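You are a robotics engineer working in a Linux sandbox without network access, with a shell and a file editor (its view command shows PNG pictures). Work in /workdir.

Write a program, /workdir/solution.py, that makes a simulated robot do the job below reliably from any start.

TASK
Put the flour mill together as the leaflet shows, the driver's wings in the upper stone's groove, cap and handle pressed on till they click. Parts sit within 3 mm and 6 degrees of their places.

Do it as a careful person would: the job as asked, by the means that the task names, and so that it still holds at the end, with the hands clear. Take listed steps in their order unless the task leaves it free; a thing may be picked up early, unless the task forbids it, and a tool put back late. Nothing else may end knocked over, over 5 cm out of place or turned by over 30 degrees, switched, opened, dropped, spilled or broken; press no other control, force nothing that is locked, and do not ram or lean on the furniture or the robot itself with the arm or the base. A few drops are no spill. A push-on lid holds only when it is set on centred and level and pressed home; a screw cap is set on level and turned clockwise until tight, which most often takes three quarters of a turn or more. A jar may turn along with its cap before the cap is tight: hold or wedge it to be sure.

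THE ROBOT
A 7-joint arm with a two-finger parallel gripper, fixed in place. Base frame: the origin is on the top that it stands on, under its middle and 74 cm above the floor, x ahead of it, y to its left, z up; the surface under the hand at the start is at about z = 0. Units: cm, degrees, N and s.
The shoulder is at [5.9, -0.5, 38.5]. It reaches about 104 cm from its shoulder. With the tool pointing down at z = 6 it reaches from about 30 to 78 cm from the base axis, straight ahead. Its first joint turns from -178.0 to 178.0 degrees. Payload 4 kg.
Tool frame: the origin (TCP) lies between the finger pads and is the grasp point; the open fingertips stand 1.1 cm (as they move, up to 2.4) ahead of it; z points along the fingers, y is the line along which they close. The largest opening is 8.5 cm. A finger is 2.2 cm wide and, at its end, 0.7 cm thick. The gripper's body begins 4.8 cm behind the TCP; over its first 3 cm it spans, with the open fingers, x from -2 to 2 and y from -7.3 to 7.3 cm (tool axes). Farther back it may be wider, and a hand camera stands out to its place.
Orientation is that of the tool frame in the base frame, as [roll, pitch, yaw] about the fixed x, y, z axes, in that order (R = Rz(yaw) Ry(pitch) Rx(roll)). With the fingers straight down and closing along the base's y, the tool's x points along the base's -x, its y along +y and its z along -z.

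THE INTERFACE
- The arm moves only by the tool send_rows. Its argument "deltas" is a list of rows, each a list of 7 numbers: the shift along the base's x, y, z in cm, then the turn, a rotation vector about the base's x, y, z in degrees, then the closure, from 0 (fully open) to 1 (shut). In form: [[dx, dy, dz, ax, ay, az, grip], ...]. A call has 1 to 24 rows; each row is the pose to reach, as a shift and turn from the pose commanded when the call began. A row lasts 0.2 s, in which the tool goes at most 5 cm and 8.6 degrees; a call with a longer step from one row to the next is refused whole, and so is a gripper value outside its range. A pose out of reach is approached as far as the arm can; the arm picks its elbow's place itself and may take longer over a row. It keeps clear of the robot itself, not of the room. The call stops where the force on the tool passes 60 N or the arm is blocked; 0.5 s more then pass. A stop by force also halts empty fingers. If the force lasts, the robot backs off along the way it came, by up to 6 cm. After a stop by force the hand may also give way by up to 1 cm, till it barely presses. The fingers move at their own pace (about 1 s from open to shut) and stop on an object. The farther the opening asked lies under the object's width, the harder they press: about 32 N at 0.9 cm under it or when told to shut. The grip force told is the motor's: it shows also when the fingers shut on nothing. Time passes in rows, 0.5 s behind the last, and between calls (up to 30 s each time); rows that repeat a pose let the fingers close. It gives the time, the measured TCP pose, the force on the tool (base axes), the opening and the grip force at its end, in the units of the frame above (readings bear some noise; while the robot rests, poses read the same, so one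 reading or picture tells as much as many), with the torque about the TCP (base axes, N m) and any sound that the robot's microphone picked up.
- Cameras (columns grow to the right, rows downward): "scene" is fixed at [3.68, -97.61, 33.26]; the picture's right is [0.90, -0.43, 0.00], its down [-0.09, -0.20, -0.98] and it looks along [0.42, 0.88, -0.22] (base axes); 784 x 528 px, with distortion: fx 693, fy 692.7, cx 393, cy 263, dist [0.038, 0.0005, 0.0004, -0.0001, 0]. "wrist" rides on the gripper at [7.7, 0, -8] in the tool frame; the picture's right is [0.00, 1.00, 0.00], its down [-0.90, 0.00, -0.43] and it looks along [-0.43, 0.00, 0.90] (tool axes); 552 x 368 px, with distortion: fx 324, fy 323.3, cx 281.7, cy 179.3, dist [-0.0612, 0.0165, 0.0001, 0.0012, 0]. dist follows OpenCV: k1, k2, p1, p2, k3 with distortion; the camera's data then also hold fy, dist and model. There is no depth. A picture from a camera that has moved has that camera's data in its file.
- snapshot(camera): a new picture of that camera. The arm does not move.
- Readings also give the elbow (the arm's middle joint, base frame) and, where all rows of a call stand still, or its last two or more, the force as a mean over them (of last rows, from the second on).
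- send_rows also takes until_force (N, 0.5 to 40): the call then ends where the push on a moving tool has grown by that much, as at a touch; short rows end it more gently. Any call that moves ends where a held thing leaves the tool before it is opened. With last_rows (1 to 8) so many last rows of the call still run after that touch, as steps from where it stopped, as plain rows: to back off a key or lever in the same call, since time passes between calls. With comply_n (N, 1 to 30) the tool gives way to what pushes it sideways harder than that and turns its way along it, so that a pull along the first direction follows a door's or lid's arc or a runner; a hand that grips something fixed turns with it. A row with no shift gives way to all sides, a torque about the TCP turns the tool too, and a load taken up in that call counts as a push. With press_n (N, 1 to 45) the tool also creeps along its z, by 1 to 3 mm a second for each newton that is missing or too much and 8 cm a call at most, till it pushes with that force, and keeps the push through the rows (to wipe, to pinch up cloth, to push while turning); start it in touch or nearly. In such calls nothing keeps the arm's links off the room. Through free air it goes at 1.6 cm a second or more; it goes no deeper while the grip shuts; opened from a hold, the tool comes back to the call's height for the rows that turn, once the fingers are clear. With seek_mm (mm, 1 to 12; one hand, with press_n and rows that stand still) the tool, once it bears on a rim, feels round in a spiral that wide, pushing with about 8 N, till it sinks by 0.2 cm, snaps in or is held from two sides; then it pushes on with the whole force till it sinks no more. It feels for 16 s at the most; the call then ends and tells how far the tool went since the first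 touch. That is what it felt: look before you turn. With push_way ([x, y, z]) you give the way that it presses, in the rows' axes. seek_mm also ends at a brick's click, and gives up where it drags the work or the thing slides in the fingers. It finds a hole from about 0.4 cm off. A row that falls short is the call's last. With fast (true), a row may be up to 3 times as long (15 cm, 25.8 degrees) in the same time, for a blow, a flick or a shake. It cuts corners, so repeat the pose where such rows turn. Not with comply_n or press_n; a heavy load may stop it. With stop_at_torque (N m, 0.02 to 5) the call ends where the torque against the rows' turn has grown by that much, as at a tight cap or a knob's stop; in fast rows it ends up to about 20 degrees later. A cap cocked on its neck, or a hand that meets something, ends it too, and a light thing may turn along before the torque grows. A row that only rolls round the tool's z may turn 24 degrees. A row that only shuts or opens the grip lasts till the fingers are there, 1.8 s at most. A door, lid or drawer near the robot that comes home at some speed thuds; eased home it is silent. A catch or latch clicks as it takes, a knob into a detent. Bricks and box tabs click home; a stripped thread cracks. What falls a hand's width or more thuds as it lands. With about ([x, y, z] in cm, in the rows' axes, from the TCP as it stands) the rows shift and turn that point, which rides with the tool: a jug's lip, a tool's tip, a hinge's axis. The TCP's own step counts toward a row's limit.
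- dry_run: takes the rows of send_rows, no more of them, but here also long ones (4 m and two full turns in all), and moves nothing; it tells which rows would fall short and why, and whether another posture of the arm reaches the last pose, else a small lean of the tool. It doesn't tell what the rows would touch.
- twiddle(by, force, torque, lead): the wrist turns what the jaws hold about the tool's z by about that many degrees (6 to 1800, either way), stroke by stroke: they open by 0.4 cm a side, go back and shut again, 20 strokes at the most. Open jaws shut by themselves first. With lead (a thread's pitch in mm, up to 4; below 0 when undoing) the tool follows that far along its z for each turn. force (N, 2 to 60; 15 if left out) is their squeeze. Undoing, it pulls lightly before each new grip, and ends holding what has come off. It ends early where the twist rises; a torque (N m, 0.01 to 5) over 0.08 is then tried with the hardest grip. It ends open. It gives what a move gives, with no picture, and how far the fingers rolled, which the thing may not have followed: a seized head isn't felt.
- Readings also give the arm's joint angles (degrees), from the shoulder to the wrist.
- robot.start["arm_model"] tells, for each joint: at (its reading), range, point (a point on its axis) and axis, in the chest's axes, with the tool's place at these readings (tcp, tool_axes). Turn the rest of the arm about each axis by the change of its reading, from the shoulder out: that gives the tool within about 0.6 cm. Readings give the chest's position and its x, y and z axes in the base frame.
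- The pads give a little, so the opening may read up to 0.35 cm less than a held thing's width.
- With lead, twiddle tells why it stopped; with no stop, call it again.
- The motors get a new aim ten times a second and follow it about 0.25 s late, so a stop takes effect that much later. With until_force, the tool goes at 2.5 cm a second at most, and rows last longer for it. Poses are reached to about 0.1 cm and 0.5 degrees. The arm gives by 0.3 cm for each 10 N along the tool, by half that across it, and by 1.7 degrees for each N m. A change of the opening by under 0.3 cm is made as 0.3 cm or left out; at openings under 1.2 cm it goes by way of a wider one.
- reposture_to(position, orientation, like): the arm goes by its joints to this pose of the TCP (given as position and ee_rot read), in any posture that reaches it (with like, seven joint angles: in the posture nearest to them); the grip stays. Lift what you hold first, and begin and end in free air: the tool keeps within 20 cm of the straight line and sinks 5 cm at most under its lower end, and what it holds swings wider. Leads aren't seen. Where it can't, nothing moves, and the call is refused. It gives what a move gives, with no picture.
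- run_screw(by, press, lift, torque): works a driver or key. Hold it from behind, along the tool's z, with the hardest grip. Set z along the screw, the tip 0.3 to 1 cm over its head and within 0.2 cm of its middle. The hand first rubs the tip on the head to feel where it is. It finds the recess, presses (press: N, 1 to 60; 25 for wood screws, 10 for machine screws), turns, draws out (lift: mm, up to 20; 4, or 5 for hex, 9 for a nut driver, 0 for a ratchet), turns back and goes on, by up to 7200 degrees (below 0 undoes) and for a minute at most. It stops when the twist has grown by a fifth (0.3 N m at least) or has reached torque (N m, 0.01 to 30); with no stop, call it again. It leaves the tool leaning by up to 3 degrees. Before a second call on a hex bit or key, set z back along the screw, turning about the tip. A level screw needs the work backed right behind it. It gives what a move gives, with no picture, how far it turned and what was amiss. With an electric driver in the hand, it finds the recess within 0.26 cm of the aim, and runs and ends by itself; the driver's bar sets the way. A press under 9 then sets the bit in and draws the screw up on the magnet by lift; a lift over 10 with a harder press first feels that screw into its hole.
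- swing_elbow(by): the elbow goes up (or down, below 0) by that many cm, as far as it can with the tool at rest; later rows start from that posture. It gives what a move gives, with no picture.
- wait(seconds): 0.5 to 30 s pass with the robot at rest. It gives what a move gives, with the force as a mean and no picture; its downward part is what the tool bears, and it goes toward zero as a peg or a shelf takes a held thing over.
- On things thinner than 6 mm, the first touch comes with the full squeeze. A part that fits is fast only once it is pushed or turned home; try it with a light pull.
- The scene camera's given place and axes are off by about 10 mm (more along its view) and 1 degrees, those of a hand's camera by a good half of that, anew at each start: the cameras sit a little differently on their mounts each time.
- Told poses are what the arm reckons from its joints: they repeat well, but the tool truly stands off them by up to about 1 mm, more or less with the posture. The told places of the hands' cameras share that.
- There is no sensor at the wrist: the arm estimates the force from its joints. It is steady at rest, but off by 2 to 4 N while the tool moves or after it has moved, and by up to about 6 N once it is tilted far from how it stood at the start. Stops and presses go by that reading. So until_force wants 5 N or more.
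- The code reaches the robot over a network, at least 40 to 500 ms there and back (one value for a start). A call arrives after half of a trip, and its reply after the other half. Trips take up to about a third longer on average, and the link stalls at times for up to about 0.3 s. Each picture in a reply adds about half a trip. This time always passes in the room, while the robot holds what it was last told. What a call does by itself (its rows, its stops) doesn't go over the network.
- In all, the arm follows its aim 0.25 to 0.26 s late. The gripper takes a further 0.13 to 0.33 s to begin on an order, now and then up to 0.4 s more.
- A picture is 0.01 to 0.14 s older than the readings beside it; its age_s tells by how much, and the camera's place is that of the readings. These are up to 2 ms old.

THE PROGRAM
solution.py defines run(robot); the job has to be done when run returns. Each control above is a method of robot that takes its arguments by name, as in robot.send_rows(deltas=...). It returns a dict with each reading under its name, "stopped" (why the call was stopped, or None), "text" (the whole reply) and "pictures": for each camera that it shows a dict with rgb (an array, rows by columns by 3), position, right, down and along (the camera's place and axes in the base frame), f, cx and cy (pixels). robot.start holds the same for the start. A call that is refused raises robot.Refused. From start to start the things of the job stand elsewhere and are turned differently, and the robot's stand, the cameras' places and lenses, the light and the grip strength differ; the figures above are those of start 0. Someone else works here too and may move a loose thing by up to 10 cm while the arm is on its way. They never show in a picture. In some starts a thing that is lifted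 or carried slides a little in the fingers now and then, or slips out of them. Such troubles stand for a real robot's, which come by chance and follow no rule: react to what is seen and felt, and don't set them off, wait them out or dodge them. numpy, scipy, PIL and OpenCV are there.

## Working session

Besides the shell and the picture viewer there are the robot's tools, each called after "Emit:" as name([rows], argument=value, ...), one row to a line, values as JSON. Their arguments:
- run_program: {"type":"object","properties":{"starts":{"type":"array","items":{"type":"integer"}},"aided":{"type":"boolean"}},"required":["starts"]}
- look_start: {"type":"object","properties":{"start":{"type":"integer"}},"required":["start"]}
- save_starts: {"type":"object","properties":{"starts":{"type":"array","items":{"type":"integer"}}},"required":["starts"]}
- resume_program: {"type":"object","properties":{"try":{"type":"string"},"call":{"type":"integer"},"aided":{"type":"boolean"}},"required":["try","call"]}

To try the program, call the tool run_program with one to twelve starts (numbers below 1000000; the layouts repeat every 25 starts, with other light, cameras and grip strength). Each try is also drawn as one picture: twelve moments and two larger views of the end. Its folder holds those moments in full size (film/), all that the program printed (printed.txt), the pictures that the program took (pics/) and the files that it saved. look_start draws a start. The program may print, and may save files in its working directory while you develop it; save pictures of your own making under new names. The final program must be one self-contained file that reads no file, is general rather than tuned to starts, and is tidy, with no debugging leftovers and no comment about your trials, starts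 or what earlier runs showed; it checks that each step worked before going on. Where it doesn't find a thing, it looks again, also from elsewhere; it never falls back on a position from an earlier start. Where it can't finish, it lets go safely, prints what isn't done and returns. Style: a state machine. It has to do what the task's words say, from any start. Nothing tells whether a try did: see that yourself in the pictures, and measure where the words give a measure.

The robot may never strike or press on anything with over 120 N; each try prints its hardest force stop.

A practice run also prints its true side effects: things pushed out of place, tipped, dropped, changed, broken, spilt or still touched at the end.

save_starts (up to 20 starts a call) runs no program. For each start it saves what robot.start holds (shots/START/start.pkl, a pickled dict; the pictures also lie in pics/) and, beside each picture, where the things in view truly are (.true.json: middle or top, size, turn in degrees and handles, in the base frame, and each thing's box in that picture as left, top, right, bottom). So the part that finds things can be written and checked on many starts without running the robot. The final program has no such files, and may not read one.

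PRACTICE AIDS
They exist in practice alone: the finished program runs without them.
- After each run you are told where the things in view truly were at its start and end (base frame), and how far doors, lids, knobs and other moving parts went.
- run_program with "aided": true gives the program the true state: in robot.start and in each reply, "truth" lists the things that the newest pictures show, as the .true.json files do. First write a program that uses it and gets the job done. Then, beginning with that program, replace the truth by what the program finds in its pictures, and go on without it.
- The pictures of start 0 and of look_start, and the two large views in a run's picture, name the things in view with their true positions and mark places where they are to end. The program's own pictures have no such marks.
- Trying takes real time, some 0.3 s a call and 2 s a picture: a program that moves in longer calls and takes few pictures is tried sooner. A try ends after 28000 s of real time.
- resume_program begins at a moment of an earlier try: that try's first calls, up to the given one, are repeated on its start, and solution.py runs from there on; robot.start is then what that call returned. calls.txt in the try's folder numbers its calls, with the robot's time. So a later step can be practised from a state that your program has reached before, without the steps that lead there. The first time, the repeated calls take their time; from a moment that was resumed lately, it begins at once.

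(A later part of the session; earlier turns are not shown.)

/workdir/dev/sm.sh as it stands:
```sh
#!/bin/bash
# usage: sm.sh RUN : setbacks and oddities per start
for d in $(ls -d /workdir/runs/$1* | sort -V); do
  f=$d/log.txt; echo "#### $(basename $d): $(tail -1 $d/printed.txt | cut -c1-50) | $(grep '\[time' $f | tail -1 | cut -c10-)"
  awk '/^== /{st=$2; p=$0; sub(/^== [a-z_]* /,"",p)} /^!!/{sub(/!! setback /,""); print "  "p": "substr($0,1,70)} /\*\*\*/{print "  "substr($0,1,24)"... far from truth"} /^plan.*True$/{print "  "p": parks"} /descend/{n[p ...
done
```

Emit:
run_program(starts=[112,113,114,115,116,117,118,119,120,121,122,124], aided=true)

```text
start 112: the program ran to its end; ended at 2006 s after 842 calls; force stops 0; side effects: none; picture: runs/050_start112/film.png
truly, at the start (base frame, cm): flour mill housing middle [52.8, 7.0, 3.5], turned 133.0 degrees; bed stone middle [78.3, -3.4, 2.1], turned -91.0 degrees; runner stone middle [88.6, -14.1, 1.9], turned -65.0 degrees; wooden hoop middle [74.9, -26.4, 3.5], turned -32.0 degrees; flour drawer middle [61.4, -11.4, 2.9], turned 108.0 degrees; spindle middle [23.0, 25.1, 8.8], turned 135.0 degrees; winged driver middle [46.3, 22.4, 2.2], turned 29.0 degrees; short spring middle [29.3, 28.6, 2.6], turned 135.0 degrees; hopper middle [34.6, 18.4, 3.3], turned 135.0 degrees; bearing bar middle [48.4, 35.0, 1.9], turned -50.0 degrees; mill crank middle [30.1, 38.1, 2.5], turned 40.0 degrees; crank handle middle [38.7, 43.1, 2.2], turned -61.0 degrees; spindle cap middle [41.1, 32.7, 2.0], turned 109.0 degrees; hopper board middle [35.0, 28.6, 1.9], turned 135.0 degrees
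truly, at the end (base frame, cm): flour mill housing middle [52.8, 7.0, 3.5], turned 133.0 degrees; wooden hoop middle [51.9, 6.1, 8.9], turned -89.0 degrees; flour drawer middle [56.7, 10.9, 2.7], turned 133.0 degrees; short spring middle [51.9, 6.1, 13.8], turned -11.0 degrees; hopper middle [51.8, 6.1, 13.3], turned -75.0 degrees; bearing bar middle [51.9, 6.3, 15.8], turned 134.0 degrees; mill crank middle [49.1, 9.0, 18.1], turned 134.0 degrees; crank handle middle [46.2, 12.0, 19.8], turned 114.0 degrees; spindle cap middle [51.9, 6.1, 19.3], turned -113.0 degrees; hopper board middle [35.0, 28.6, 1.9], turned 135.0 degrees; millstone board middle [72.2, -9.1, 0.5], turned 134.0 degrees; flour mill leaflet middle [36.5, -12.2, 13.3], turned 137.0 degrees
The mill is put together.

start 113: the program ran to its end; ended at 1888 s after 812 calls; force stops 0; side effects: none; picture: runs/050_start113/film.png
truly, at the start (base frame, cm): flour mill housing middle [54.6, -6.0, 3.5], turned 47.0 degrees; bed stone middle [46.2, -20.9, 2.1], turned 35.0 degrees; runner stone middle [31.2, -41.6, 2.1], turned 151.0 degrees; wooden hoop middle [20.3, -18.4, 3.7], turned -179.0 degrees; flour drawer middle [35.5, -13.4, 2.9], turned 39.0 degrees; spindle middle [67.5, 26.5, 8.8], turned 45.0 degrees; winged driver middle [65.5, 3.6, 2.2], turned -118.0 degrees; short spring middle [71.1, 20.2, 2.6], turned 45.0 degrees; hopper middle [60.8, 14.8, 3.3], turned 45.0 degrees; bearing bar middle [73.8, 3.0, 1.9], turned 45.0 degrees; mill crank middle [75.6, 16.0, 2.5], turned 50.0 degrees; crank handle middle [86.5, 14.5, 2.2], turned -70.0 degrees; spindle cap middle [82.2, 16.5, 2.0], turned 44.0 degrees; millstone board middle [33.5, -23.0, 0.5], turned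 39.0 degrees
truly, at the end (base frame, cm): flour mill housing middle [54.6, -6.0, 3.5], turned 47.0 degrees; wooden hoop middle [53.7, -5.1, 8.9], turned 52.0 degrees; flour drawer middle [58.5, -9.9, 2.7], turned 47.0 degrees; spindle middle [53.7, -5.2, 11.8], turned 46.0 degrees; short spring middle [53.7, -5.1, 13.8], turned 96.0 degrees; hopper middle [53.7, -5.2, 13.3], turned -58.0 degrees; bearing bar middle [53.8, -5.2, 15.8], turned 47.0 degrees; mill crank middle [56.5, -2.3, 18.1], turned 46.0 degrees; crank handle middle [59.4, 0.7, 19.8], turned -58.0 degrees; spindle cap middle [53.6, -5.2, 19.3], turned 94.0 degrees; millstone board middle [33.5, -23.0, 0.5], turned 39.0 degrees; hopper board middle [71.1, 14.5, 1.9], turned 45.0 degrees; flour mill leaflet middle [31.3, 15.7, 13.3], turned 46.0 degrees
truly, parts that move: bakery box left front ear turns from 90 (shut) to 0 (open) degrees: -0 at the start, -0 to -0 on the way, -0 at the end; bakery box right front ear turns from 90 (shut) to 0 (open) degrees: -0 at the start, -0 to -0 on the way, -0 at the end; bakery box front wall turns from 90 (shut) to 0 (open) degrees: 0 at the start, 0 to 0 on the way, 0 at the end
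The mill is put together.

start 114: the program ran to its end; ended at 2255 s after 823 calls; force stops 0; side effects: none; picture: runs/050_start114/film.png
truly, at the start (base frame, cm): flour mill housing middle [55.6, 6.3, 3.5], turned 137.0 degrees; bed stone middle [77.8, -6.5, 2.1], turned 34.0 degrees; runner stone middle [91.2, -14.0, 2.1], turned -18.0 degrees; wooden hoop middle [74.6, -32.1, 3.3], turned -137.0 degrees; flour drawer middle [60.9, -14.7, 2.9], turned -141.0 degrees; spindle middle [26.5, 21.6, 8.8], turned 135.0 degrees; winged driver middle [46.3, 21.6, 2.2], turned 135.0 degrees; short spring middle [29.1, 29.8, 2.6], turned 8.0 degrees; hopper middle [38.2, 14.9, 3.3], turned 135.0 degrees; bearing bar middle [50.0, 27.8, 1.9], turned 135.0 degrees; mill crank middle [35.6, 33.5, 2.5], turned -63.0 degrees; crank handle middle [45.8, 43.0, 1.2], turned 14.0 degrees; spindle cap middle [49.4, 38.3, 1.0], turned -107.0 degrees; hopper board middle [38.5, 25.1, 1.9], turned 135.0 degrees
truly, at the end (base frame, cm): flour mill housing middle [55.6, 6.3, 3.5], turned 137.0 degrees; wooden hoop middle [54.8, 5.3, 8.9], turned 45.0 degrees; flour drawer middle [59.3, 10.4, 2.7], turned 137.0 degrees; spindle middle [54.8, 5.3, 11.8], turned 136.0 degrees; short spring middle [54.8, 5.4, 13.8], turned 95.0 degrees; hopper middle [54.9, 5.4, 13.3], turned -177.0 degrees; bearing bar middle [54.9, 5.4, 15.8], turned -43.0 degrees; mill crank middle [51.9, 8.1, 18.1], turned 136.0 degrees; crank handle middle [48.9, 10.9, 19.8], turned 9.0 degrees; spindle cap middle [54.9, 5.3, 19.3], turned 130.0 degrees; hopper board middle [38.5, 25.1, 1.9], turned 135.0 degrees; millstone board middle [75.1, -12.5, 0.5], turned 137.0 degrees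; flour mill leaflet middle [37.0, -13.3, 13.3], turned 134.0 degrees
Setback with the hoop: it has moved.
The mill is put together.

start 115: the program ran to its end; ended at 2656 s after 957 calls; force stops 0; side effects: none; picture: runs/050_start115/film.png
truly, at the start (base frame, cm): flour mill housing middle [51.4, -11.3, 3.5], turned 48.0 degrees; bed stone middle [49.4, -33.1, 2.1], turned -61.0 degrees; runner stone middle [34.9, -50.4, 1.9], turned -77.0 degrees; wooden hoop middle [21.0, -26.2, 3.7], turned -171.0 degrees; flour drawer middle [35.6, -20.6, 2.9], turned 45.0 degrees; spindle middle [67.5, 19.4, 8.8], turned 45.0 degrees; winged driver middle [70.1, 0.2, 2.2], turned -166.0 degrees; short spring middle [71.1, 13.1, 2.6], turned 45.0 degrees; hopper middle [60.8, 7.8, 3.3], turned 45.0 degrees; bearing bar middle [75.9, -8.0, 1.9], turned -124.0 degrees; mill crank middle [77.8, 9.9, 2.5], turned 45.0 degrees; crank handle middle [85.3, -2.2, 1.2], turned -74.0 degrees; spindle cap middle [90.0, 3.1, 1.1], turned -134.0 degrees; flour mill leaflet middle [36.5, 11.8, 13.3], turned 45.0 degrees; hopper board middle [71.1, 7.4, 1.9], turned 45.0 degrees
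truly, at the end (base frame, cm): flour mill housing middle [51.4, -11.3, 3.5], turned 48.0 degrees; wooden hoop middle [50.5, -10.6, 8.9], turned 42.0 degrees; flour drawer middle [55.5, -14.9, 2.7], turned 48.0 degrees; spindle middle [50.5, -10.5, 11.8], turned -45.0 degrees; short spring middle [50.5, -10.6, 13.8], turned -6.0 degrees; hopper middle [50.6, -10.5, 13.3], turned -101.0 degrees; bearing bar middle [50.5, -10.5, 15.8], turned 48.0 degrees; mill crank middle [53.2, -7.6, 18.1], turned 47.0 degrees; crank handle middle [56.0, -4.5, 19.8], turned -48.0 degrees; spindle cap middle [50.5, -10.5, 19.3], turned 34.0 degrees; hopper board middle [71.1, 7.4, 1.9], turned 45.0 degrees; millstone board middle [34.7, -30.3, 0.5], turned 45.0 degrees; flour mill leaflet middle [36.5, 11.8, 13.3], turned 45.0 degrees
Setback with the crank: stopped on the way: stopped in row 5: the held thing left the tool; the commanded pose is now the measured one.
Setback with the handle: there is no room to grip it.
The mill is put together.

start 116: the program ran to its end; ended at 2044 s after 806 calls; force stops 0; side effects: none; picture: runs/050_start116/film.png
truly, at the start (base frame, cm): flour mill housing middle [55.0, -14.0, 3.5], turned 42.0 degrees; bed stone middle [43.4, -39.1, 2.1], turned 140.0 degrees; runner stone middle [29.9, -42.2, 2.1], turned -52.0 degrees; wooden hoop middle [13.9, -27.6, 3.5], turned 40.0 degrees; flour drawer middle [29.7, -19.4, 2.9], turned 15.0 degrees; spindle middle [67.5, 19.4, 8.8], turned 45.0 degrees; winged driver middle [69.4, 1.9, 2.2], turned -173.0 degrees; short spring middle [76.2, 16.5, 2.6], turned -96.0 degrees; hopper middle [60.8, 7.8, 3.3], turned 45.0 degrees; bearing bar middle [78.3, -3.8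, 1.4], turned -49.0 degrees; mill crank middle [77.8, 9.9, 2.5], turned 45.0 degrees; crank handle middle [79.1, 1.7, 2.2], turned -92.0 degrees; spindle cap middle [87.3, 4.0, 2.0], turned -135.0 degrees; millstone board middle [31.0, -32.7, 0.5], turned 43.0 degrees
truly, at the end (base frame, cm): flour mill housing middle [55.0, -14.0, 3.5], turned 42.0 degrees; wooden hoop middle [54.2, -13.1, 8.9], turned -66.0 degrees; flour drawer middle [58.6, -18.2, 2.7], turned 42.0 degrees; short spring middle [54.3, -13.1, 13.8], turned -32.0 degrees; hopper middle [54.2, -13.1, 13.3], turned 146.0 degrees; bearing bar middle [54.2, -13.1, 15.8], turned 42.0 degrees; mill crank middle [57.2, -10.4, 18.1], turned 41.0 degrees; crank handle middle [60.4, -7.7, 19.8], turned -79.0 degrees; spindle cap middle [54.2, -13.1, 19.3], turned -167.0 degrees; millstone board middle [31.0, -32.7, 0.5], turned 43.0 degrees; hopper board middle [71.1, 7.4, 1.9], turned 45.0 degrees
The mill is put together.

start 117: the program ran to its end; ended at 3485 s after 1566 calls; force stops 0; side effects: none; picture: runs/050_start117/film.png
truly, at the start (base frame, cm): flour mill housing middle [53.8, 2.9, 3.5], turned 135.0 degrees; bed stone middle [71.2, -3.6, 2.1], turned -20.0 degrees; runner stone middle [87.5, -15.5, 2.1], turned 138.0 degrees; wooden hoop middle [68.2, -31.5, 3.6], turned -179.0 degrees; flour drawer middle [61.2, -17.0, 2.9], turned -29.0 degrees; spindle middle [23.0, 18.0, 8.8], turned 135.0 degrees; winged driver middle [43.6, 19.3, 2.2], turned 164.0 degrees; short spring middle [38.7, 31.8, 2.6], turned 164.0 degrees; hopper middle [34.7, 7.6, 3.3], turned -128.0 degrees; bearing bar middle [46.5, 24.3, 1.9], turned 135.0 degrees; mill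 crank middle [30.7, 27.3, 2.5], turned 126.0 degrees; crank handle middle [45.6, 31.4, 2.2], turned 33.0 degrees; spindle cap middle [42.5, 40.3, 1.0], turned -75.0 degrees; hopper board middle [35.0, 21.6, 1.9], turned 135.0 degrees
truly, at the end (base frame, cm): flour mill housing middle [53.8, 2.9, 3.5], turned 135.0 degrees; bed stone middle [53.0, 2.1, 7.3], turned -2.0 degrees; runner stone middle [53.0, 2.0, 9.5], turned 135.0 degrees; wooden hoop middle [53.0, 2.0, 8.9], turned -120.0 degrees; flour drawer middle [61.2, -17.0, 2.9], turned -29.0 degrees; spindle middle [52.9, 2.2, 11.8], turned -135.0 degrees; winged driver middle [52.9, 2.1, 11.0], turned 135.0 degrees; short spring middle [52.9, 2.3, 13.8], turned -176.0 degrees; hopper middle [53.0, 1.9, 13.3], turned -24.0 degrees; bearing bar middle [53.0, 2.1, 15.8], turned 135.0 degrees; mill crank middle [50.1, 5.2, 18.1], turned 135.0 degrees; crank handle middle [45.4, 31.8, 2.1], turned 96.0 degrees; flour mill leaflet middle [32.6, -16.8, 13.3], turned 135.0 degrees; hopper board middle [35.0, 21.6, 1.9], turned 135.0 degrees; millstone board middle [72.3, -15.0, 0.5], turned 134.0 degrees
Setback with the cap: it does not go in.
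Setback with the cap: it does not go in.
Setback with the cap: the mill may have moved.
Setback with the cap: it is not on the mill.
Setback with the cap: there is no room to grip it.
Setback with the cap: it is not to be seen.
Setback with the cap: it is not to be seen.
Setback with the cap: there is no room to grip it.
Setback with the cap: there is no room to grip it.
Setback with the cap: it is not to be seen.
Setback with the cap: it is not to be seen.
Setback with the cap: it is not to be seen.
Setback with the cap: it is not to be seen.
Not done: cap, handle, drawer (cap: it is not to be seen).

start 118: the program ran to its end; ended at 2444 s after 1105 calls; force stops 1, the hardest at 72 N; side effects: none; picture: runs/050_start118/film.png
truly, at the start (base frame, cm): flour mill housing middle [53.4, 10.2, 3.5], turned 127.0 degrees; bed stone middle [75.0, 0.2, 2.1], turned 140.0 degrees; runner stone middle [85.5, -11.5, 2.1], turned -77.0 degrees; wooden hoop middle [75.2, -24.7, 3.7], turned 22.0 degrees; flour drawer middle [69.2, -10.7, 2.9], turned -55.0 degrees; spindle middle [23.0, 25.1, 8.8], turned 135.0 degrees; winged driver middle [52.2, 31.3, 2.2], turned 138.0 degrees; short spring middle [47.7, 39.8, 1.6], turned -74.0 degrees; hopper middle [32.7, 21.1, 3.3], turned -39.0 degrees; bearing bar middle [43.9, 29.8, 1.9], turned -33.0 degrees; mill crank middle [29.1, 36.5, 2.5], turned -25.0 degrees; crank handle middle [39.2, 38.5, 3.3], turned 135.0 degrees; spindle cap middle [42.5, 44.1, 1.0], turned 46.0 degrees; flour mill leaflet middle [35.6, -11.1, 13.3], turned 135.0 degrees; millstone board middle [74.8, -10.8, 0.5], turned 140.0 degrees
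truly, at the end (base frame, cm): flour mill housing middle [53.4, 10.2, 3.5], turned 127.0 degrees; runner stone middle [59.8, 0.6, 4.4], turned 123.0 degrees; wooden hoop middle [52.4, 9.5, 8.9], turned -85.0 degrees; flour drawer middle [57.8, 13.6, 2.7], turned 127.0 degrees; short spring middle [52.4, 9.4, 13.5], turned 169.0 degrees; hopper middle [52.4, 9.4, 13.3], turned 86.0 degrees; bearing bar middle [52.4, 9.4, 15.8], turned -53.0 degrees; mill crank middle [50.0, 12.6, 18.1], turned 127.0 degrees; crank handle middle [47.4, 15.9, 19.8], turned -87.0 degrees; spindle cap middle [52.4, 9.4, 19.3], turned 138.0 degrees; hopper board middle [35.0, 28.6, 1.9], turned 135.0 degrees; flour mill leaflet middle [35.6, -11.1, 13.3], turned 135.0 degrees; millstone board middle [74.8, -10.8, 0.5], turned 140.0 degrees
Setback with the spindle: it does not go in.
Setback with the spindle: it does not go in.
Setback with the spindle: the mill may have moved.
Setback with the spindle: stopped on the way: stopped in row 2: the force on the tool passed its limit at 72 N (the readings are from after the stop); the commanded pose is now the measured one.
The mill is put together.

start 119: the program ran to its end; ended at 2178 s after 837 calls; force stops 0; side effects: none; picture: runs/050_start119/film.png
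truly, at the start (base frame, cm): flour mill housing middle [45.9, -7.5, 3.5], turned 46.0 degrees; bed stone middle [40.8, -26.8, 2.1], turned 134.0 degrees; runner stone middle [32.4, -37.5, 2.1], turned -56.0 degrees; wooden hoop middle [12.7, -27.3, 3.7], turned 155.0 degrees; flour drawer middle [26.2, -10.6, 2.9], turned 179.0 degrees; spindle middle [60.5, 26.5, 8.8], turned 45.0 degrees; winged driver middle [60.5, 6.7, 2.2], turned 45.0 degrees; short spring middle [70.7, 7.5, 2.6], turned -27.0 degrees; hopper middle [53.7, 14.8, 3.3], turned 45.0 degrees; bearing bar middle [64.9, -3.0, 1.4], turned -90.0 degrees; mill crank middle [70.7, 17.0, 2.5], turned 45.0 degrees; crank handle middle [67.6, 24.1, 2.2], turned 129.0 degrees; spindle cap middle [78.3, 5.7, 1.4], turned 112.0 degrees; millstone board middle [26.8, -23.1, 0.5], turned 45.0 degrees
truly, at the end (base frame, cm): flour mill housing middle [45.9, -7.5, 3.5], turned 46.0 degrees; wooden hoop middle [45.1, -6.6, 8.9], turned -176.0 degrees; flour drawer middle [49.9, -11.3, 2.7], turned 46.0 degrees; short spring middle [45.1, -6.6, 13.8], turned 7.0 degrees; hopper middle [45.0, -6.6, 13.3], turned -13.0 degrees; bearing bar middle [45.1, -6.5, 15.8], turned -134.0 degrees; mill crank middle [47.9, -3.7, 18.1], turned 45.0 degrees; crank handle middle [50.9, -0.7, 19.8], turned 63.0 degrees; spindle cap middle [45.1, -6.5, 19.3], turned -167.0 degrees; millstone board middle [26.8, -23.1, 0.5], turned 45.0 degrees; hopper board middle [64.0, 14.5, 1.9], turned 45.0 degrees; flour mill leaflet middle [29.4, 17.8, 13.3], turned 44.0 degrees
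The mill is put together.

start 120: the program ran to its end; ended at 1966 s after 821 calls; force stops 0; side effects: none; picture: runs/050_start120/film.png
truly, at the start (base frame, cm): flour mill housing middle [46.0, 9.6, 3.5], turned 147.0 degrees; bed stone middle [67.1, 5.5, 2.1], turned 48.0 degrees; runner stone middle [83.7, -8.1, 2.1], turned 161.0 degrees; wooden hoop middle [65.8, -20.7, 3.7], turned 68.0 degrees; flour drawer middle [60.2, -5.7, 2.9], turned 171.0 degrees; spindle middle [15.9, 25.1, 8.8], turned 135.0 degrees; winged driver middle [35.7, 25.1, 2.2], turned 135.0 degrees; short spring middle [22.3, 28.6, 2.6], turned 135.0 degrees; hopper middle [27.6, 18.4, 3.3], turned 135.0 degrees; bearing bar middle [47.6, 28.3, 1.4], turned -28.0 degrees; mill crank middle [27.8, 39.3, 2.5], turned 136.0 degrees; crank handle middle [37.4, 38.0, 2.2], turned 85.0 degrees; spindle cap middle [24.5, 31.3, 2.0], turned -45.0 degrees; flour mill leaflet middle [32.3, -15.7, 13.3], turned 134.0 degrees; millstone board middle [65.4, -8.8, 0.5], turned 135.0 degrees
truly, at the end (base frame, cm): flour mill housing middle [46.0, 9.6, 3.5], turned 147.0 degrees; wooden hoop middle [45.4, 8.5, 8.9], turned 48.0 degrees; flour drawer middle [48.9, 14.2, 2.7], turned 147.0 degrees; spindle middle [45.3, 8.5, 11.8], turned 148.0 degrees; short spring middle [45.4, 8.4, 13.8], turned -35.0 degrees; hopper middle [45.4, 8.6, 13.3], turned 107.0 degrees; bearing bar middle [45.4, 8.4, 15.8], turned -33.0 degrees; mill crank middle [42.0, 10.6, 18.1], turned 148.0 degrees; crank handle middle [38.4, 12.8, 19.8], turned 93.0 degrees; spindle cap middle [45.4, 8.5, 19.3], turned 39.0 degrees; hopper board middle [27.9, 28.6, 1.9], turned 135.0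 degrees; millstone board middle [65.4, -8.8, 0.5], turned 135.0 degrees; flour mill leaflet middle [32.3, -15.7, 13.3], turned 134.0 degrees
Setback with the driver: it did not come up with the fingers.
Setback with the hopper: it did not come up with the fingers.
The mill is put together.

start 121: the program ran to its end; ended at 2019 s after 749 calls; force stops 0; side effects: none; picture: runs/050_start121/film.png
truly, at the start (base frame, cm): flour mill housing middle [52.5, 9.8, 3.5], turned 126.0 degrees; bed stone middle [72.3, 5.1, 2.1], turned 35.0 degrees; runner stone middle [85.0, -5.1, 2.1], turned -31.0 degrees; wooden hoop middle [70.5, -27.9, 3.4], turned 102.0 degrees; flour drawer middle [64.4, -6.0, 2.9], turned 153.0 degrees; spindle middle [23.0, 25.1, 8.8], turned 135.0 degrees; winged driver middle [47.3, 35.2, 2.2], turned -116.0 degrees; short spring middle [39.0, 31.5, 2.6], turned -151.0 degrees; hopper middle [33.7, 17.8, 3.3], turned 133.0 degrees; bearing bar middle [52.7, 29.1, 1.4], turned -130.0 degrees; mill crank middle [27.4, 35.3, 2.5], turned 12.0 degrees; crank handle middle [34.6, 40.4, 2.2], turned 70.0 degrees; spindle cap middle [37.2, 46.3, 2.0], turned -95.0 degrees; hopper board middle [35.0, 28.6, 1.9], turned 135.0 degrees; flour mill leaflet middle [36.6, -13.6, 13.3], turned 130.0 degrees; millstone board middle [72.5, -8.8, 0.5], turned 135.0 degrees
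truly, at the end (base frame, cm): flour mill housing middle [52.5, 9.8, 3.5], turned 126.0 degrees; wooden hoop middle [51.5, 9.2, 8.9], turned 63.0 degrees; flour drawer middle [56.9, 13.1, 2.7], turned 126.0 degrees; short spring middle [51.5, 9.1, 13.8], turned -86.0 degrees; hopper middle [51.5, 9.1, 13.3], turned 6.0 degrees; bearing bar middle [51.5, 9.1, 15.8], turned -54.0 degrees; mill crank middle [49.1, 12.3, 18.1], turned 126.0 degrees; crank handle middle [46.6, 15.7, 19.8], turned 121.0 degrees; spindle cap middle [51.5, 9.1, 19.3], turned 9.0 degrees; hopper board middle [35.0, 28.6, 1.9], turned 135.0 degrees; millstone board middle [72.5, -8.8, 0.5], turned 135.0 degrees; flour mill leaflet middle [36.6, -13.6, 13.3], turned 130.0 degrees; bakery box left front ear middle [50.7, 18.1, -21.9], turned to -0.0 degrees (shut 90.0, open 0.0); bakery box front wall middle [43.7, 25.3, -21.9], turned to 0.0 degrees (shut 90.0, open 0.0)
truly, parts that move: bakery box left front ear turns from 90 (shut) to 0 (open) degrees: -0 at the start, -0 to -0 on the way, -0 at the end; bakery box right front ear turns from 90 (shut) to 0 (open) degrees: -0 at the start, -0 to -0 on the way, -0 at the end; bakery box front wall turns from 90 (shut) to 0 (open) degrees: 0 at the start, 0 to 0 on the way, 0 at the end
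The mill is put together.

start 122: the program ran to its end; ended at 2148 s after 973 calls; force stops 0; side effects: none; picture: runs/050_start122/film.png
truly, at the start (base frame, cm): flour mill housing middle [55.7, 2.6, 3.5], turned 137.0 degrees; bed stone middle [78.4, -6.9, 2.1], turned -119.0 degrees; runner stone middle [85.0, -20.3, 2.1], turned 68.0 degrees; wooden hoop middle [68.2, -30.6, 3.7], turned -41.0 degrees; flour drawer middle [64.4, -14.7, 2.9], turned 40.0 degrees; spindle middle [23.0, 18.0, 8.8], turned 135.0 degrees; winged driver middle [29.9, 19.5, 2.2], turned 18.0 degrees; short spring middle [45.3, 35.5, 1.0], turned 134.0 degrees; hopper middle [37.2, 10.0, 3.3], turned -134.0 degrees; bearing bar middle [46.5, 24.3, 1.9], turned 135.0 degrees; mill crank middle [35.1, 26.5, 2.5], turned 121.0 degrees; crank handle middle [25.9, 27.7, 2.2], turned 10.0 degrees; spindle cap middle [37.0, 37.6, 2.0], turned -15.0 degrees; flour mill leaflet middle [33.7, -18.9, 13.3], turned 138.0 degrees; millstone board middle [72.7, -16.2, 0.5], turned 135.0 degrees
truly, at the end (base frame, cm): flour mill housing middle [55.7, 2.6, 3.5], turned 137.0 degrees; wooden hoop middle [54.9, 1.7, 8.9], turned 128.0 degrees; flour drawer middle [59.4, 6.6, 2.7], turned 137.0 degrees; spindle middle [54.9, 1.7, 11.8], turned 136.0 degrees; short spring middle [54.9, 1.6, 13.8], turned -68.0 degrees; hopper middle [54.9, 1.6, 13.3], turned 151.0 degrees; bearing bar middle [55.0, 1.7, 15.8], turned -44.0 degrees; mill crank middle [52.1, 4.4, 18.1], turned 136.0 degrees; crank handle middle [49.0, 7.3, 19.8], turned 77.0 degrees; spindle cap middle [54.9, 1.7, 19.3], turned 76.0 degrees; hopper board middle [35.0, 21.6, 1.9], turned 135.0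 degrees; millstone board middle [72.7, -16.2, 0.5], turned 135.0 degrees; flour mill leaflet middle [33.7, -18.9, 13.3], turned 138.0 degrees
The mill is put together.

start 124: the program ran to its end; ended at 2279 s after 906 calls; force stops 0; side effects: none; picture: runs/050_start124/film.png
truly, at the start (base frame, cm): flour mill housing middle [40.0, 39.7, 3.5], turned -180.0 degrees; bed stone middle [60.0, 49.4, 2.1], turned -174.0 degrees; runner stone middle [81.8, 48.1, 2.0], turned 23.0 degrees; wooden hoop middle [77.0, 33.3, 3.7], turned -87.0 degrees; flour drawer middle [60.5, 35.0, 2.9], turned 44.0 degrees; spindle middle [9.3, 29.2, 8.8], turned 180.0 degrees; winged driver middle [17.8, 42.3, 2.2], turned 159.0 degrees; short spring middle [11.2, 38.3, 2.6], turned 61.0 degrees; hopper middle [22.3, 32.7, 3.3], turned 180.0 degrees; bearing bar middle [26.9, 53.9, 1.4], turned -143.0 degrees; mill crank middle [5.8, 40.3, 2.5], turned 98.0 degrees; crank handle middle [5.0, 56.3, 1.7], turned 47.0 degrees; spindle cap middle [11.9, 48.4, 2.0], turned -137.0 degrees; flour mill leaflet middle [50.1, 10.6, 13.3], turned 172.0 degrees; hopper board middle [15.3, 40.2, 1.9], turned 180.0 degrees; millstone board middle [67.8, 41.7, 0.5], turned -174.0 degrees
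truly, at the end (base frame, cm): flour mill housing middle [40.0, 39.7, 3.5], turned -180.0 degrees; bed stone middle [60.0, 49.4, 2.1], turned -174.0 degrees; runner stone middle [81.8, 48.1, 2.0], turned 23.0 degrees; wooden hoop middle [77.0, 33.3, 3.7], turned -87.0 degrees; flour drawer middle [60.5, 35.0, 2.9], turned 44.0 degrees; spindle middle [9.3, 29.2, 8.8], turned 180.0 degrees; winged driver middle [17.8, 42.3, 2.2], turned 159.0 degrees; short spring middle [11.2, 38.3, 2.6], turned 61.0 degrees; hopper middle [22.3, 32.7, 3.3], turned 180.0 degrees; bearing bar middle [26.9, 53.9, 1.4], turned -143.0 degrees; mill crank middle [5.8, 40.3, 2.5], turned 98.0 degrees; crank handle middle [5.0, 56.3, 1.7], turned 47.0 degrees; spindle cap middle [11.9, 48.4, 2.0], turned -137.0 degrees; millstone board middle [67.8, 41.7, 0.5], turned -174.0 degrees; flour mill leaflet middle [50.1, 10.6, 13.3], turned 172.0 degrees
Setback with the bed stone: it has moved.
Setback with the bed stone: it has moved.
Setback with the bed stone: it has moved.
Setback with the bed stone: it has moved.
Setback with the bed stone: it has moved.
Setback with the bed stone: it has moved.
Setback with the bed stone: it has moved.
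Setback with the bed stone: it has moved.
Setback with the bed stone: it has moved.
Setback with the bed stone: it has moved.
Setback with the bed stone: it has moved.
Setback with the bed stone: it has moved.
Setback with the bed stone: it has moved.
Not done: bed stone, runner stone, spindle, driver, spring, hoop, hopper, bar, crank, cap, handle, drawer (bed stone: it has moved).
```

```bash
cd /workdir; dev/sm.sh 050; python dev/t54.py 050; grep -l leant runs/050*/log.txt; cat dev/lg.sh; grep -v "^  \[" runs/050_start124/log.txt | head -90 | cut -c1-200
```

```text
#### 050_start112: The mill is put together. | 02:17:17 cpu 354 sim 1982 send_rows 1617 wait 117 snapshot 94 swing_elbow 35
  nudge runner stone
  nudge bar
#### 050_start113: The mill is put together. | 02:14:44 cpu 369 sim 1862 send_rows 1415 wait 113 snapshot 86 swing_elbow 30
  handle: parks
  nudge cap
#### 050_start114: The mill is put together. | 02:19:14 cpu 393 sim 2227 send_rows 1597 wait 144 snapshot 119 swing_elbow 42
  hoop: pick it has moved
  measure hoop 0.09 at [ 7... far from truth
  nudge bar
#### 050_start115: The mill is put together. | 02:27:40 cpu 436 sim 2628 send_rows 1964 wait 188 snapshot 148 swing_elbow 55
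  crank: carry stopped on the way: stopped in row 5: the held thing left the to
  cap: parks
  handle: parks
      2   nudge bar
  nudge handle
  pecks cap:5
#### 050_start116: The mill is put together. | 02:17:19 cpu 360 sim 2020 send_rows 1549 wait 126 snapshot 101 swing_elbow 35
  handle: parks
  nudge handle
#### 050_start117: Not done: cap, handle, drawer (cap: it is not to b | 02:45:20 cpu 650 sim 3476 send_rows 2732 wait 251 snapshot 174 swing_elbow 50
  nudge runner stone
  measure cap 0.7 at [42.3... far from truth
      2   cap: insert it does not go in
  put_back cap
  measure cap 0.7 at [42.4... far from truth
  check 0.21 [0.28 0.26] a... far from truth
  measure cap 0.37 at [53.... far from truth
  seek cap 0.49 at [52.24 ... far from truth
  measure cap 0.36 at [52.... far from truth
  measure cap 0.39 at [53.... far from truth
  seek cap 0.41 at [53.27 ... far from truth
  measure cap 0.35 at [52.... far from truth
  cap: locate it is not to be seen
  seek cap 0.47 at [52.29 ... far from truth
#### 050_start118: The mill is put together. | 02:25:26 cpu 447 sim 2420 send_rows 1980 wait 165 snapshot 106 swing_elbow 34
  held 0.27 [-0.03  0.02  ... far from truth
  held 0.33 [-0.01  0.01  ... far from truth
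  held 0.31 [ 0.02  0.   -... far from truth
  held 0.24 [-0.    0.01  ... far from truth
  held 0.27 [ 0.07 -0.07  ... far from truth
  held 0.24 [ 0.02 -0.    ... far from truth
  held 0.23 [ 0.02  0.02 -... far from truth
  spindle: insert it does not go in
  held 0.27 [ 0.02 -0.   -... far from truth
  held 0.38 [ 0.03  0.03 -... far from truth
  held 0.29 [-0.    0.   -... far from truth
  held 0.28 [ 0.    0.02 -... far from truth
  held 0.29 [ 0.01 -0.03  ... far from truth
  spindle: insert it does not go in
#### 050_start119: The mill is put together. | 02:20:08 cpu 460 sim 2149 send_rows 1519 wait 132 snapshot 108 swing_elbow 42
  handle: parks
  drawer: parks
#### 050_start120: The mill is put together. | 02:15:00 cpu 378 sim 1943 send_rows 1446 wait 117 snapshot 90 swing_elbow 33
  driver: pick it did not come up with the fingers
  hopper: pick it did not come up with the fingers
  nudge cap
#### 050_start121: The mill is put together. | 02:16:28 cpu 366 sim 1991 send_rows 1487 wait 120 snapshot 98 swing_elbow 36
#### 050_start122: The mill is put together. | 02:20:45 cpu 427 sim 2126 send_rows 1624 wait 126 snapshot 90 swing_elbow 70
      2   spring: parks
  handle: parks
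  nudge cap
  pecks spring:10
#### 050_start124: Not done: bed stone, runner stone, spindle, driver | 02:16:01 cpu 581 sim 2272 send_rows 1033 wait 146 snapshot 134 swing_elbow 33
  leaflet at [50.14 10.94 ... far from truth
  socket [0.13 0.08 0.33 0... far from truth
  seek hopper 0.44 at [21.... far from truth
  seek bed stone 0.53 at [... far from truth
  seek runner stone 0.36 a... far from truth
  seek bar 0.55 at [26.67 ... far from truth
  seek driver 0.37 at [17.... far from truth
  seek cap 0.69 at [11.48 ... far from truth
  seek drawer 0.47 at [60.... far from truth
  seek hoop 0.5 at [76.82 ... far from truth
  seek crank 0.47 at [ 5.3... far from truth
  seek spring 0.49 at [10.... far from truth
  seek handle 0.38 at [ 4.... far from truth
  seek runner stone 0.36 a... far from truth
050_start112 The mill |bed 0.13 |run 0.12 -1 |sp 0.05 -1 |dr 0.05 -1 |spr 0.05 |hoop 0.05 |hop 0.10 |bar 0.15 +1
050_start113 The mill |bed 0.10 |run 0.12 +1 |sp 0.05 -1 |dr 0.05 +0 |spr 0.05 |hoop 0.05 |hop 0.05 |bar 0.13 +0
050_start114 ed.
The  |bed 0.10 |run 0.10 +0 |sp 0.10 -1 |dr 0.17 -1 |spr 0.05 |hoop 0.10 |hop 0.15 |bar 0.15 +0
050_start115 it.
The  |bed 0.14 |run 0.05 +0 |sp 0.05 -3 |dr 0.05 +0 |spr 0.14 |hoop 0.14 |hop 0.13 |bar 0.05 +0
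050_start116 The mill |bed 0.05 |run 0.15 +1 |sp 0.05 -1 |dr 0.05 +0 |spr 0.14 |hoop 0.05 |hop 0.05 |bar 0.05 +0
050_start117 (cap: it |bed 0.12 |run 0.09 +0 |sp 0.18 +0 |dr 0.09 +0 |spr 0.28 |hoop 0.09 |hop 0.14 |bar 0.12 +0
050_start118 ne.
The  |bed 0.11 |run 11.53 -4 |sp 0.05 -1 |dr 0.05 -2 |spr 0.05 |hoop 0.05 |hop 0.05 |bar 0.05 +0
050_start119 The mill |bed 0.10 |run 0.07 +0 |sp 0.10 -1 |dr 0.10 +0 |spr 0.10 |hoop 0.10 |hop 0.03 |bar 0.16 +0
050_start120 rs.
The  |bed 0.15 |run 0.05 +1 |sp 0.06 +1 |dr 0.06 +1 |spr 0.17 |hoop 0.10 |hop 0.09 |bar 0.17 +0
050_start121 The mill |bed 0.14 |run 0.04 +0 |sp 0.04 +0 |dr 0.04 +0 |spr 0.04 |hoop 0.14 |hop 0.04 |bar 0.04 +0
050_start122 The mill |bed 0.05 |run 0.05 +0 |sp 0.05 -1 |dr 0.05 -1 |spr 0.10 |hoop 0.05 |hop 0.10 |bar 0.15 -1
050_start124 er (bed  |bed 22.80 |run 42.90 +23 |sp 32.06 +0 |dr 22.53 -21 |spr 28.80 |hoop 37.36 |hop 18.61 |bar 20.26 +37
#!/bin/bash
# usage: lg.sh RUN [pattern-from] : short log
f=/workdir/runs/$1/log.txt; [ -f $f ] || f=$(ls -d /workdir/runs/$1*|head -1)/log.txt
sed -n "/${2:-.}/,\$p" $f | grep -v '^  \[' | grep -v '^go' | grep -v '^== \(carry\|align\|release\|check\|pick\|plan\)' | sed 's/  */ /g; s/\[ /[/g; s/ \]/]/g' | cut -c1-170
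== start bed stone
go [ 45.  42.  47.  -0. -10.   0.] over 47.0 1
go [ 35.  54.  47.  -0. -28.   0.] over 47.0 1
go [  0.  54.  47.   0. -28.   0.] over 47.0 1
go [-35.  54.  47.   0. -28.   0.] over 47.0 1
go [-45.  42.  47.   0. -10.   0.] over 47.0 1
go [ 0. 40. 47.  0. -5.  0.] over 47.0 1
seek housing 0.52 at [39.83 40.8   3.65] yaw 179.7 tilt 0.1 ERR [-0.17  1.1   0.15] y-0.3 t0 ***
seek leaflet 0.65 at [50.99 11.59 13.48] yaw 172.1 tilt 0.5 ERR [0.89 0.99 0.18] y0.1 t0 ***
go [ 50.4   53.06  26.03  -0.02 -15.    -0.06] over 26.03 1
go [  47.91   50.95   20.83    0.      0.   -132.58] over 20.83 1
go [ 55.85  47.31  23.5   -1.44 -14.93  99.48] over 23.5 1
go [ 57.88  56.49  22.16 -14.87   1.97  37.46] over 22.16 1
go [44.86 57.42 22.68 14.93  1.43 -9.53] over 22.68 1
go [  47.42   51.6    20.83    0.      0.   -117.09] over 20.83 1
go [ 56.81  42.68  26.92  -1.69 -14.9  128.52] over 26.92 1
mount [-0.24  0.51  0.98 -0.13 -0.05 -0.33] [0.32] at [40.2  39.77  3.5 ] yaw 90.6 tilt 0.0 ERR [ 0.2   0.07 -0.  ] y-89.4 t0
seek board 0.45 at [68.12 42.04 -0.6 ] yaw 5.9 tilt 0.3 ERR [0.32 0.34 0.  ] y-0.1 t0
seek board 0.43 at [15.24 40.52 -0.32] yaw 0.3 tilt 0.1 ERR [-0.06  0.32  0.  ] y0.3 t0
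go [ 39.38  60.48  29.02   0.     0.   112.37] over 29.02 1
go [ 21.13  76.52  29.53   1.57 -14.92 -53.98] over 29.53 1
go [ 37.5   76.03  29.24  14.6  -15.39  88.49] over 29.24 1
go [ 48.45  67.78  28.85   0.     0.   113.2 ] over 28.85 1
go [ 88.89  30.36  30.41  14.98  -0.68 102.41] over 30.41 1
go [61.55 45.34 29.36 14.98  0.71 32.73] over 29.36 1
go [78.75 57.04 28.98  0.    0.   37.52] over 28.98 1
go [ 90.37  39.13  29.41  14.21 -15.75  87.07] over 29.41 1
wall 24.79
leaflet at [50.14 10.94 12.65] yaw 172.1 tilt 0.9 ERR [ 0.04  0.34 -0.65] y0.1 t1 ***
seek board 0.51 at [14.86 40.24 -0.4 ] yaw 0.1 tilt 0.1 ERR [-0.44  0.04  0.  ] y0.1 t0
seek board 0.42 at [67.6  41.82 -0.31] yaw 6.2 tilt 0.3 ERR [-0.2   0.12  0.  ] y0.2 t0
socket [0.13 0.08 0.33 0.16 0.12 0.19 0.12 0.16] at [ 8.88 29.18  7.9 ] yaw -179.8 tilt 0.3 ERR [-0.42 -0.02 -0.9 ] y0.2 t0 ***
seek hopper 0.44 at [21.7  32.81  2.53] yaw 1.0 tilt 5.1 ERR [-0.6   0.11 -0.77] y0.0 t5 ***
seek bed stone 0.53 at [59.71 49.55  1.42] yaw 2.1 tilt 3.3 ERR [-0.29  0.15 -0.68] y0.0 t3 ***
seek runner stone 0.36 at [81.81 48.47  0.98] yaw 25.0 tilt 10.7 ERR [ 0.01  0.37 -1.02] y2.0 t-0 ***
seek bar 0.55 at [26.67 54.3   0.76] yaw 37.3 tilt 5.1 ERR [-0.23  0.4  -0.64] y0.3 t0 ***
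seek driver 0.37 at [17.44 42.19  1.4 ] yaw -20.9 tilt 90.9 ERR [-0.36 -0.11 -0.8 ] y0.1 t91 ***
seek cap 0.69 at [11.48 48.5   1.16] yaw 4.2 tilt 3.1 ERR [-0.42  0.1  -0.84] y0.0 t3 ***
seek drawer 0.47 at [60.28 35.15  2.18] yaw -136.0 tilt 177.7 ERR [-0.22  0.15 -0.72] y180.0 t178 ***
seek hoop 0.5 at [76.82 33.43  2.89] yaw -1.7 tilt 0.3 ERR [-0.18  0.13 -0.81] y0.0 t0 ***
seek crank 0.47 at [ 5.3  40.34  1.78] yaw 97.9 tilt 3.4 ERR [-0.5   0.04 -0.72] y-0.1 t3 ***
seek spring 0.49 at [10.89 38.34  1.78] yaw -3.3 tilt 3.3 ERR [-0.31  0.04 -0.82] y0.0 t3 ***
seek handle 0.38 at [ 4.6  56.34  0.86] yaw -165.7 tilt 97.9 ERR [-0.4   0.04 -0.84] y0.0 t-10 ***
seek runner stone 0.36 at [81.81 48.47  0.98] yaw 25.0 tilt 10.7 ERR [ 0.01  0.37 -1.02] y2.0 t-0 ***
== locate bed stone
go [ 43.84  71.51  14.29   0.     0.   118.85] over 14.29 1
go [ 41.24  70.88  14.15   0.38 -15.   -73.55] over 14.15 1
go [  41.11   68.83   13.6     0.41  -14.99 -133.42] over 13.6 1
measure bed stone 0.4 at [60.27 49.73  1.22] yaw 3.4 tilt 0.0 ERR [ 0.27  0.33 -0.88] y0.0 t0 ***
== plan bed stone
plan 3.2 [0.   3.21 3.75] 0.01 [44.13 71.14  3.87  0.   -0.   49.28] 5.58 0.0 [53.19 49.62  9.95  0.01 -0.   37.38] 5.58 False
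== pick bed stone
go [44.13 71.14  8.87  0.   -0.   49.28] over 8.87 1
before pick [0.22] [-0.02 -0.01 -0.    0.   -0.    0.01]
!! setback pick it has moved
== recover bed stone
== locate bed stone
go [ 44.24  70.21  13.63  -0.46 -14.99  73.26] over 13.63 1
go [ 41.06  71.41  13.96   0.38 -15.   -73.56] over 13.96 1
go [  40.93   69.36   13.41    0.41  -14.99 -133.43] over 13.41 1
measure bed stone 0.43 at [60.21 49.68  1.19] yaw 1.8 tilt 0.0 ERR [ 0.21  0.28 -0.91] y0.0 t0 ***
== plan bed stone
plan 3.2 [0.   3.21 3.75] 0.04 [44.19 71.13  3.84  0.   -0.   47.64] 5.58 0.0 [53.19 49.62  9.95  0.01 -0.   37.38] 5.58 False
== pick bed stone
go [44.19 71.13  8.84  0.   -0.   47.64] over 8.84 1
before pick [0.23] [-0.03 -0.01 -0.01  0.02  0.02 -0.02]
!! setback pick it has moved
== recover bed stone
== locate bed stone
go [ 44.24  70.13  13.61  -0.46 -14.99  73.26] over 13.61 1
go [ 41.06  71.34  13.93   0.38 -15.   -73.56] over 13.93 1
go [  40.93   69.28   13.38    0.41  -14.99 -133.43] over 13.38 1
measure bed stone 0.43 at [60.21 49.7   1.18] yaw -2.0 tilt 0.0 ERR [ 0.21  0.3  -0.92] y0.0 t0 ***
== plan bed stone
plan 3.2 [0.   3.21 3.75] 0.07 [43.79 70.77  3.83  0.   -0.   59.16] 5.58 0.0 [53.19 49.62  9.95  0.01 -0.   37.38] 5.58 False
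== pick bed stone
go [43.79 70.77  8.83  0.   -0.   59.16] over 8.83 1
before pick [0.24] [-0.03 -0.03 -0.01  0.02  0.01 -0.01]
!! setback pick it has moved
== recover bed stone
== locate bed stone
go [ 44.25  70.15  13.59  -0.46 -14.99  73.26] over 13.59 1
go [ 41.07  71.35  13.91   0.38 -15.   -73.56] over 13.91 1
go [  40.94   69.29   13.36    0.41  -14.99 -133.43] over 13.36 1
measure bed stone 0.43 at [60.2  49.67  1.2 ] yaw 2.5 tilt 0.0 ERR [ 0.2   0.27 -0.9 ] y0.0 t0 ***
== plan bed stone
plan 3.2 [0.   3.21 3.75] 0.03 [44.17 71.09  3.85  0.   -0.   48.28] 5.58 0.0 [53.19 49.62  9.95  0.01 -0.   37.38] 5.58 False
== pick bed stone
go [44.17 71.09  8.85  0.   -0.   48.28] over 8.85 1
before pick [0.24] [-0.04 -0.01 -0.01  0.02  0.02 -0.02]
```

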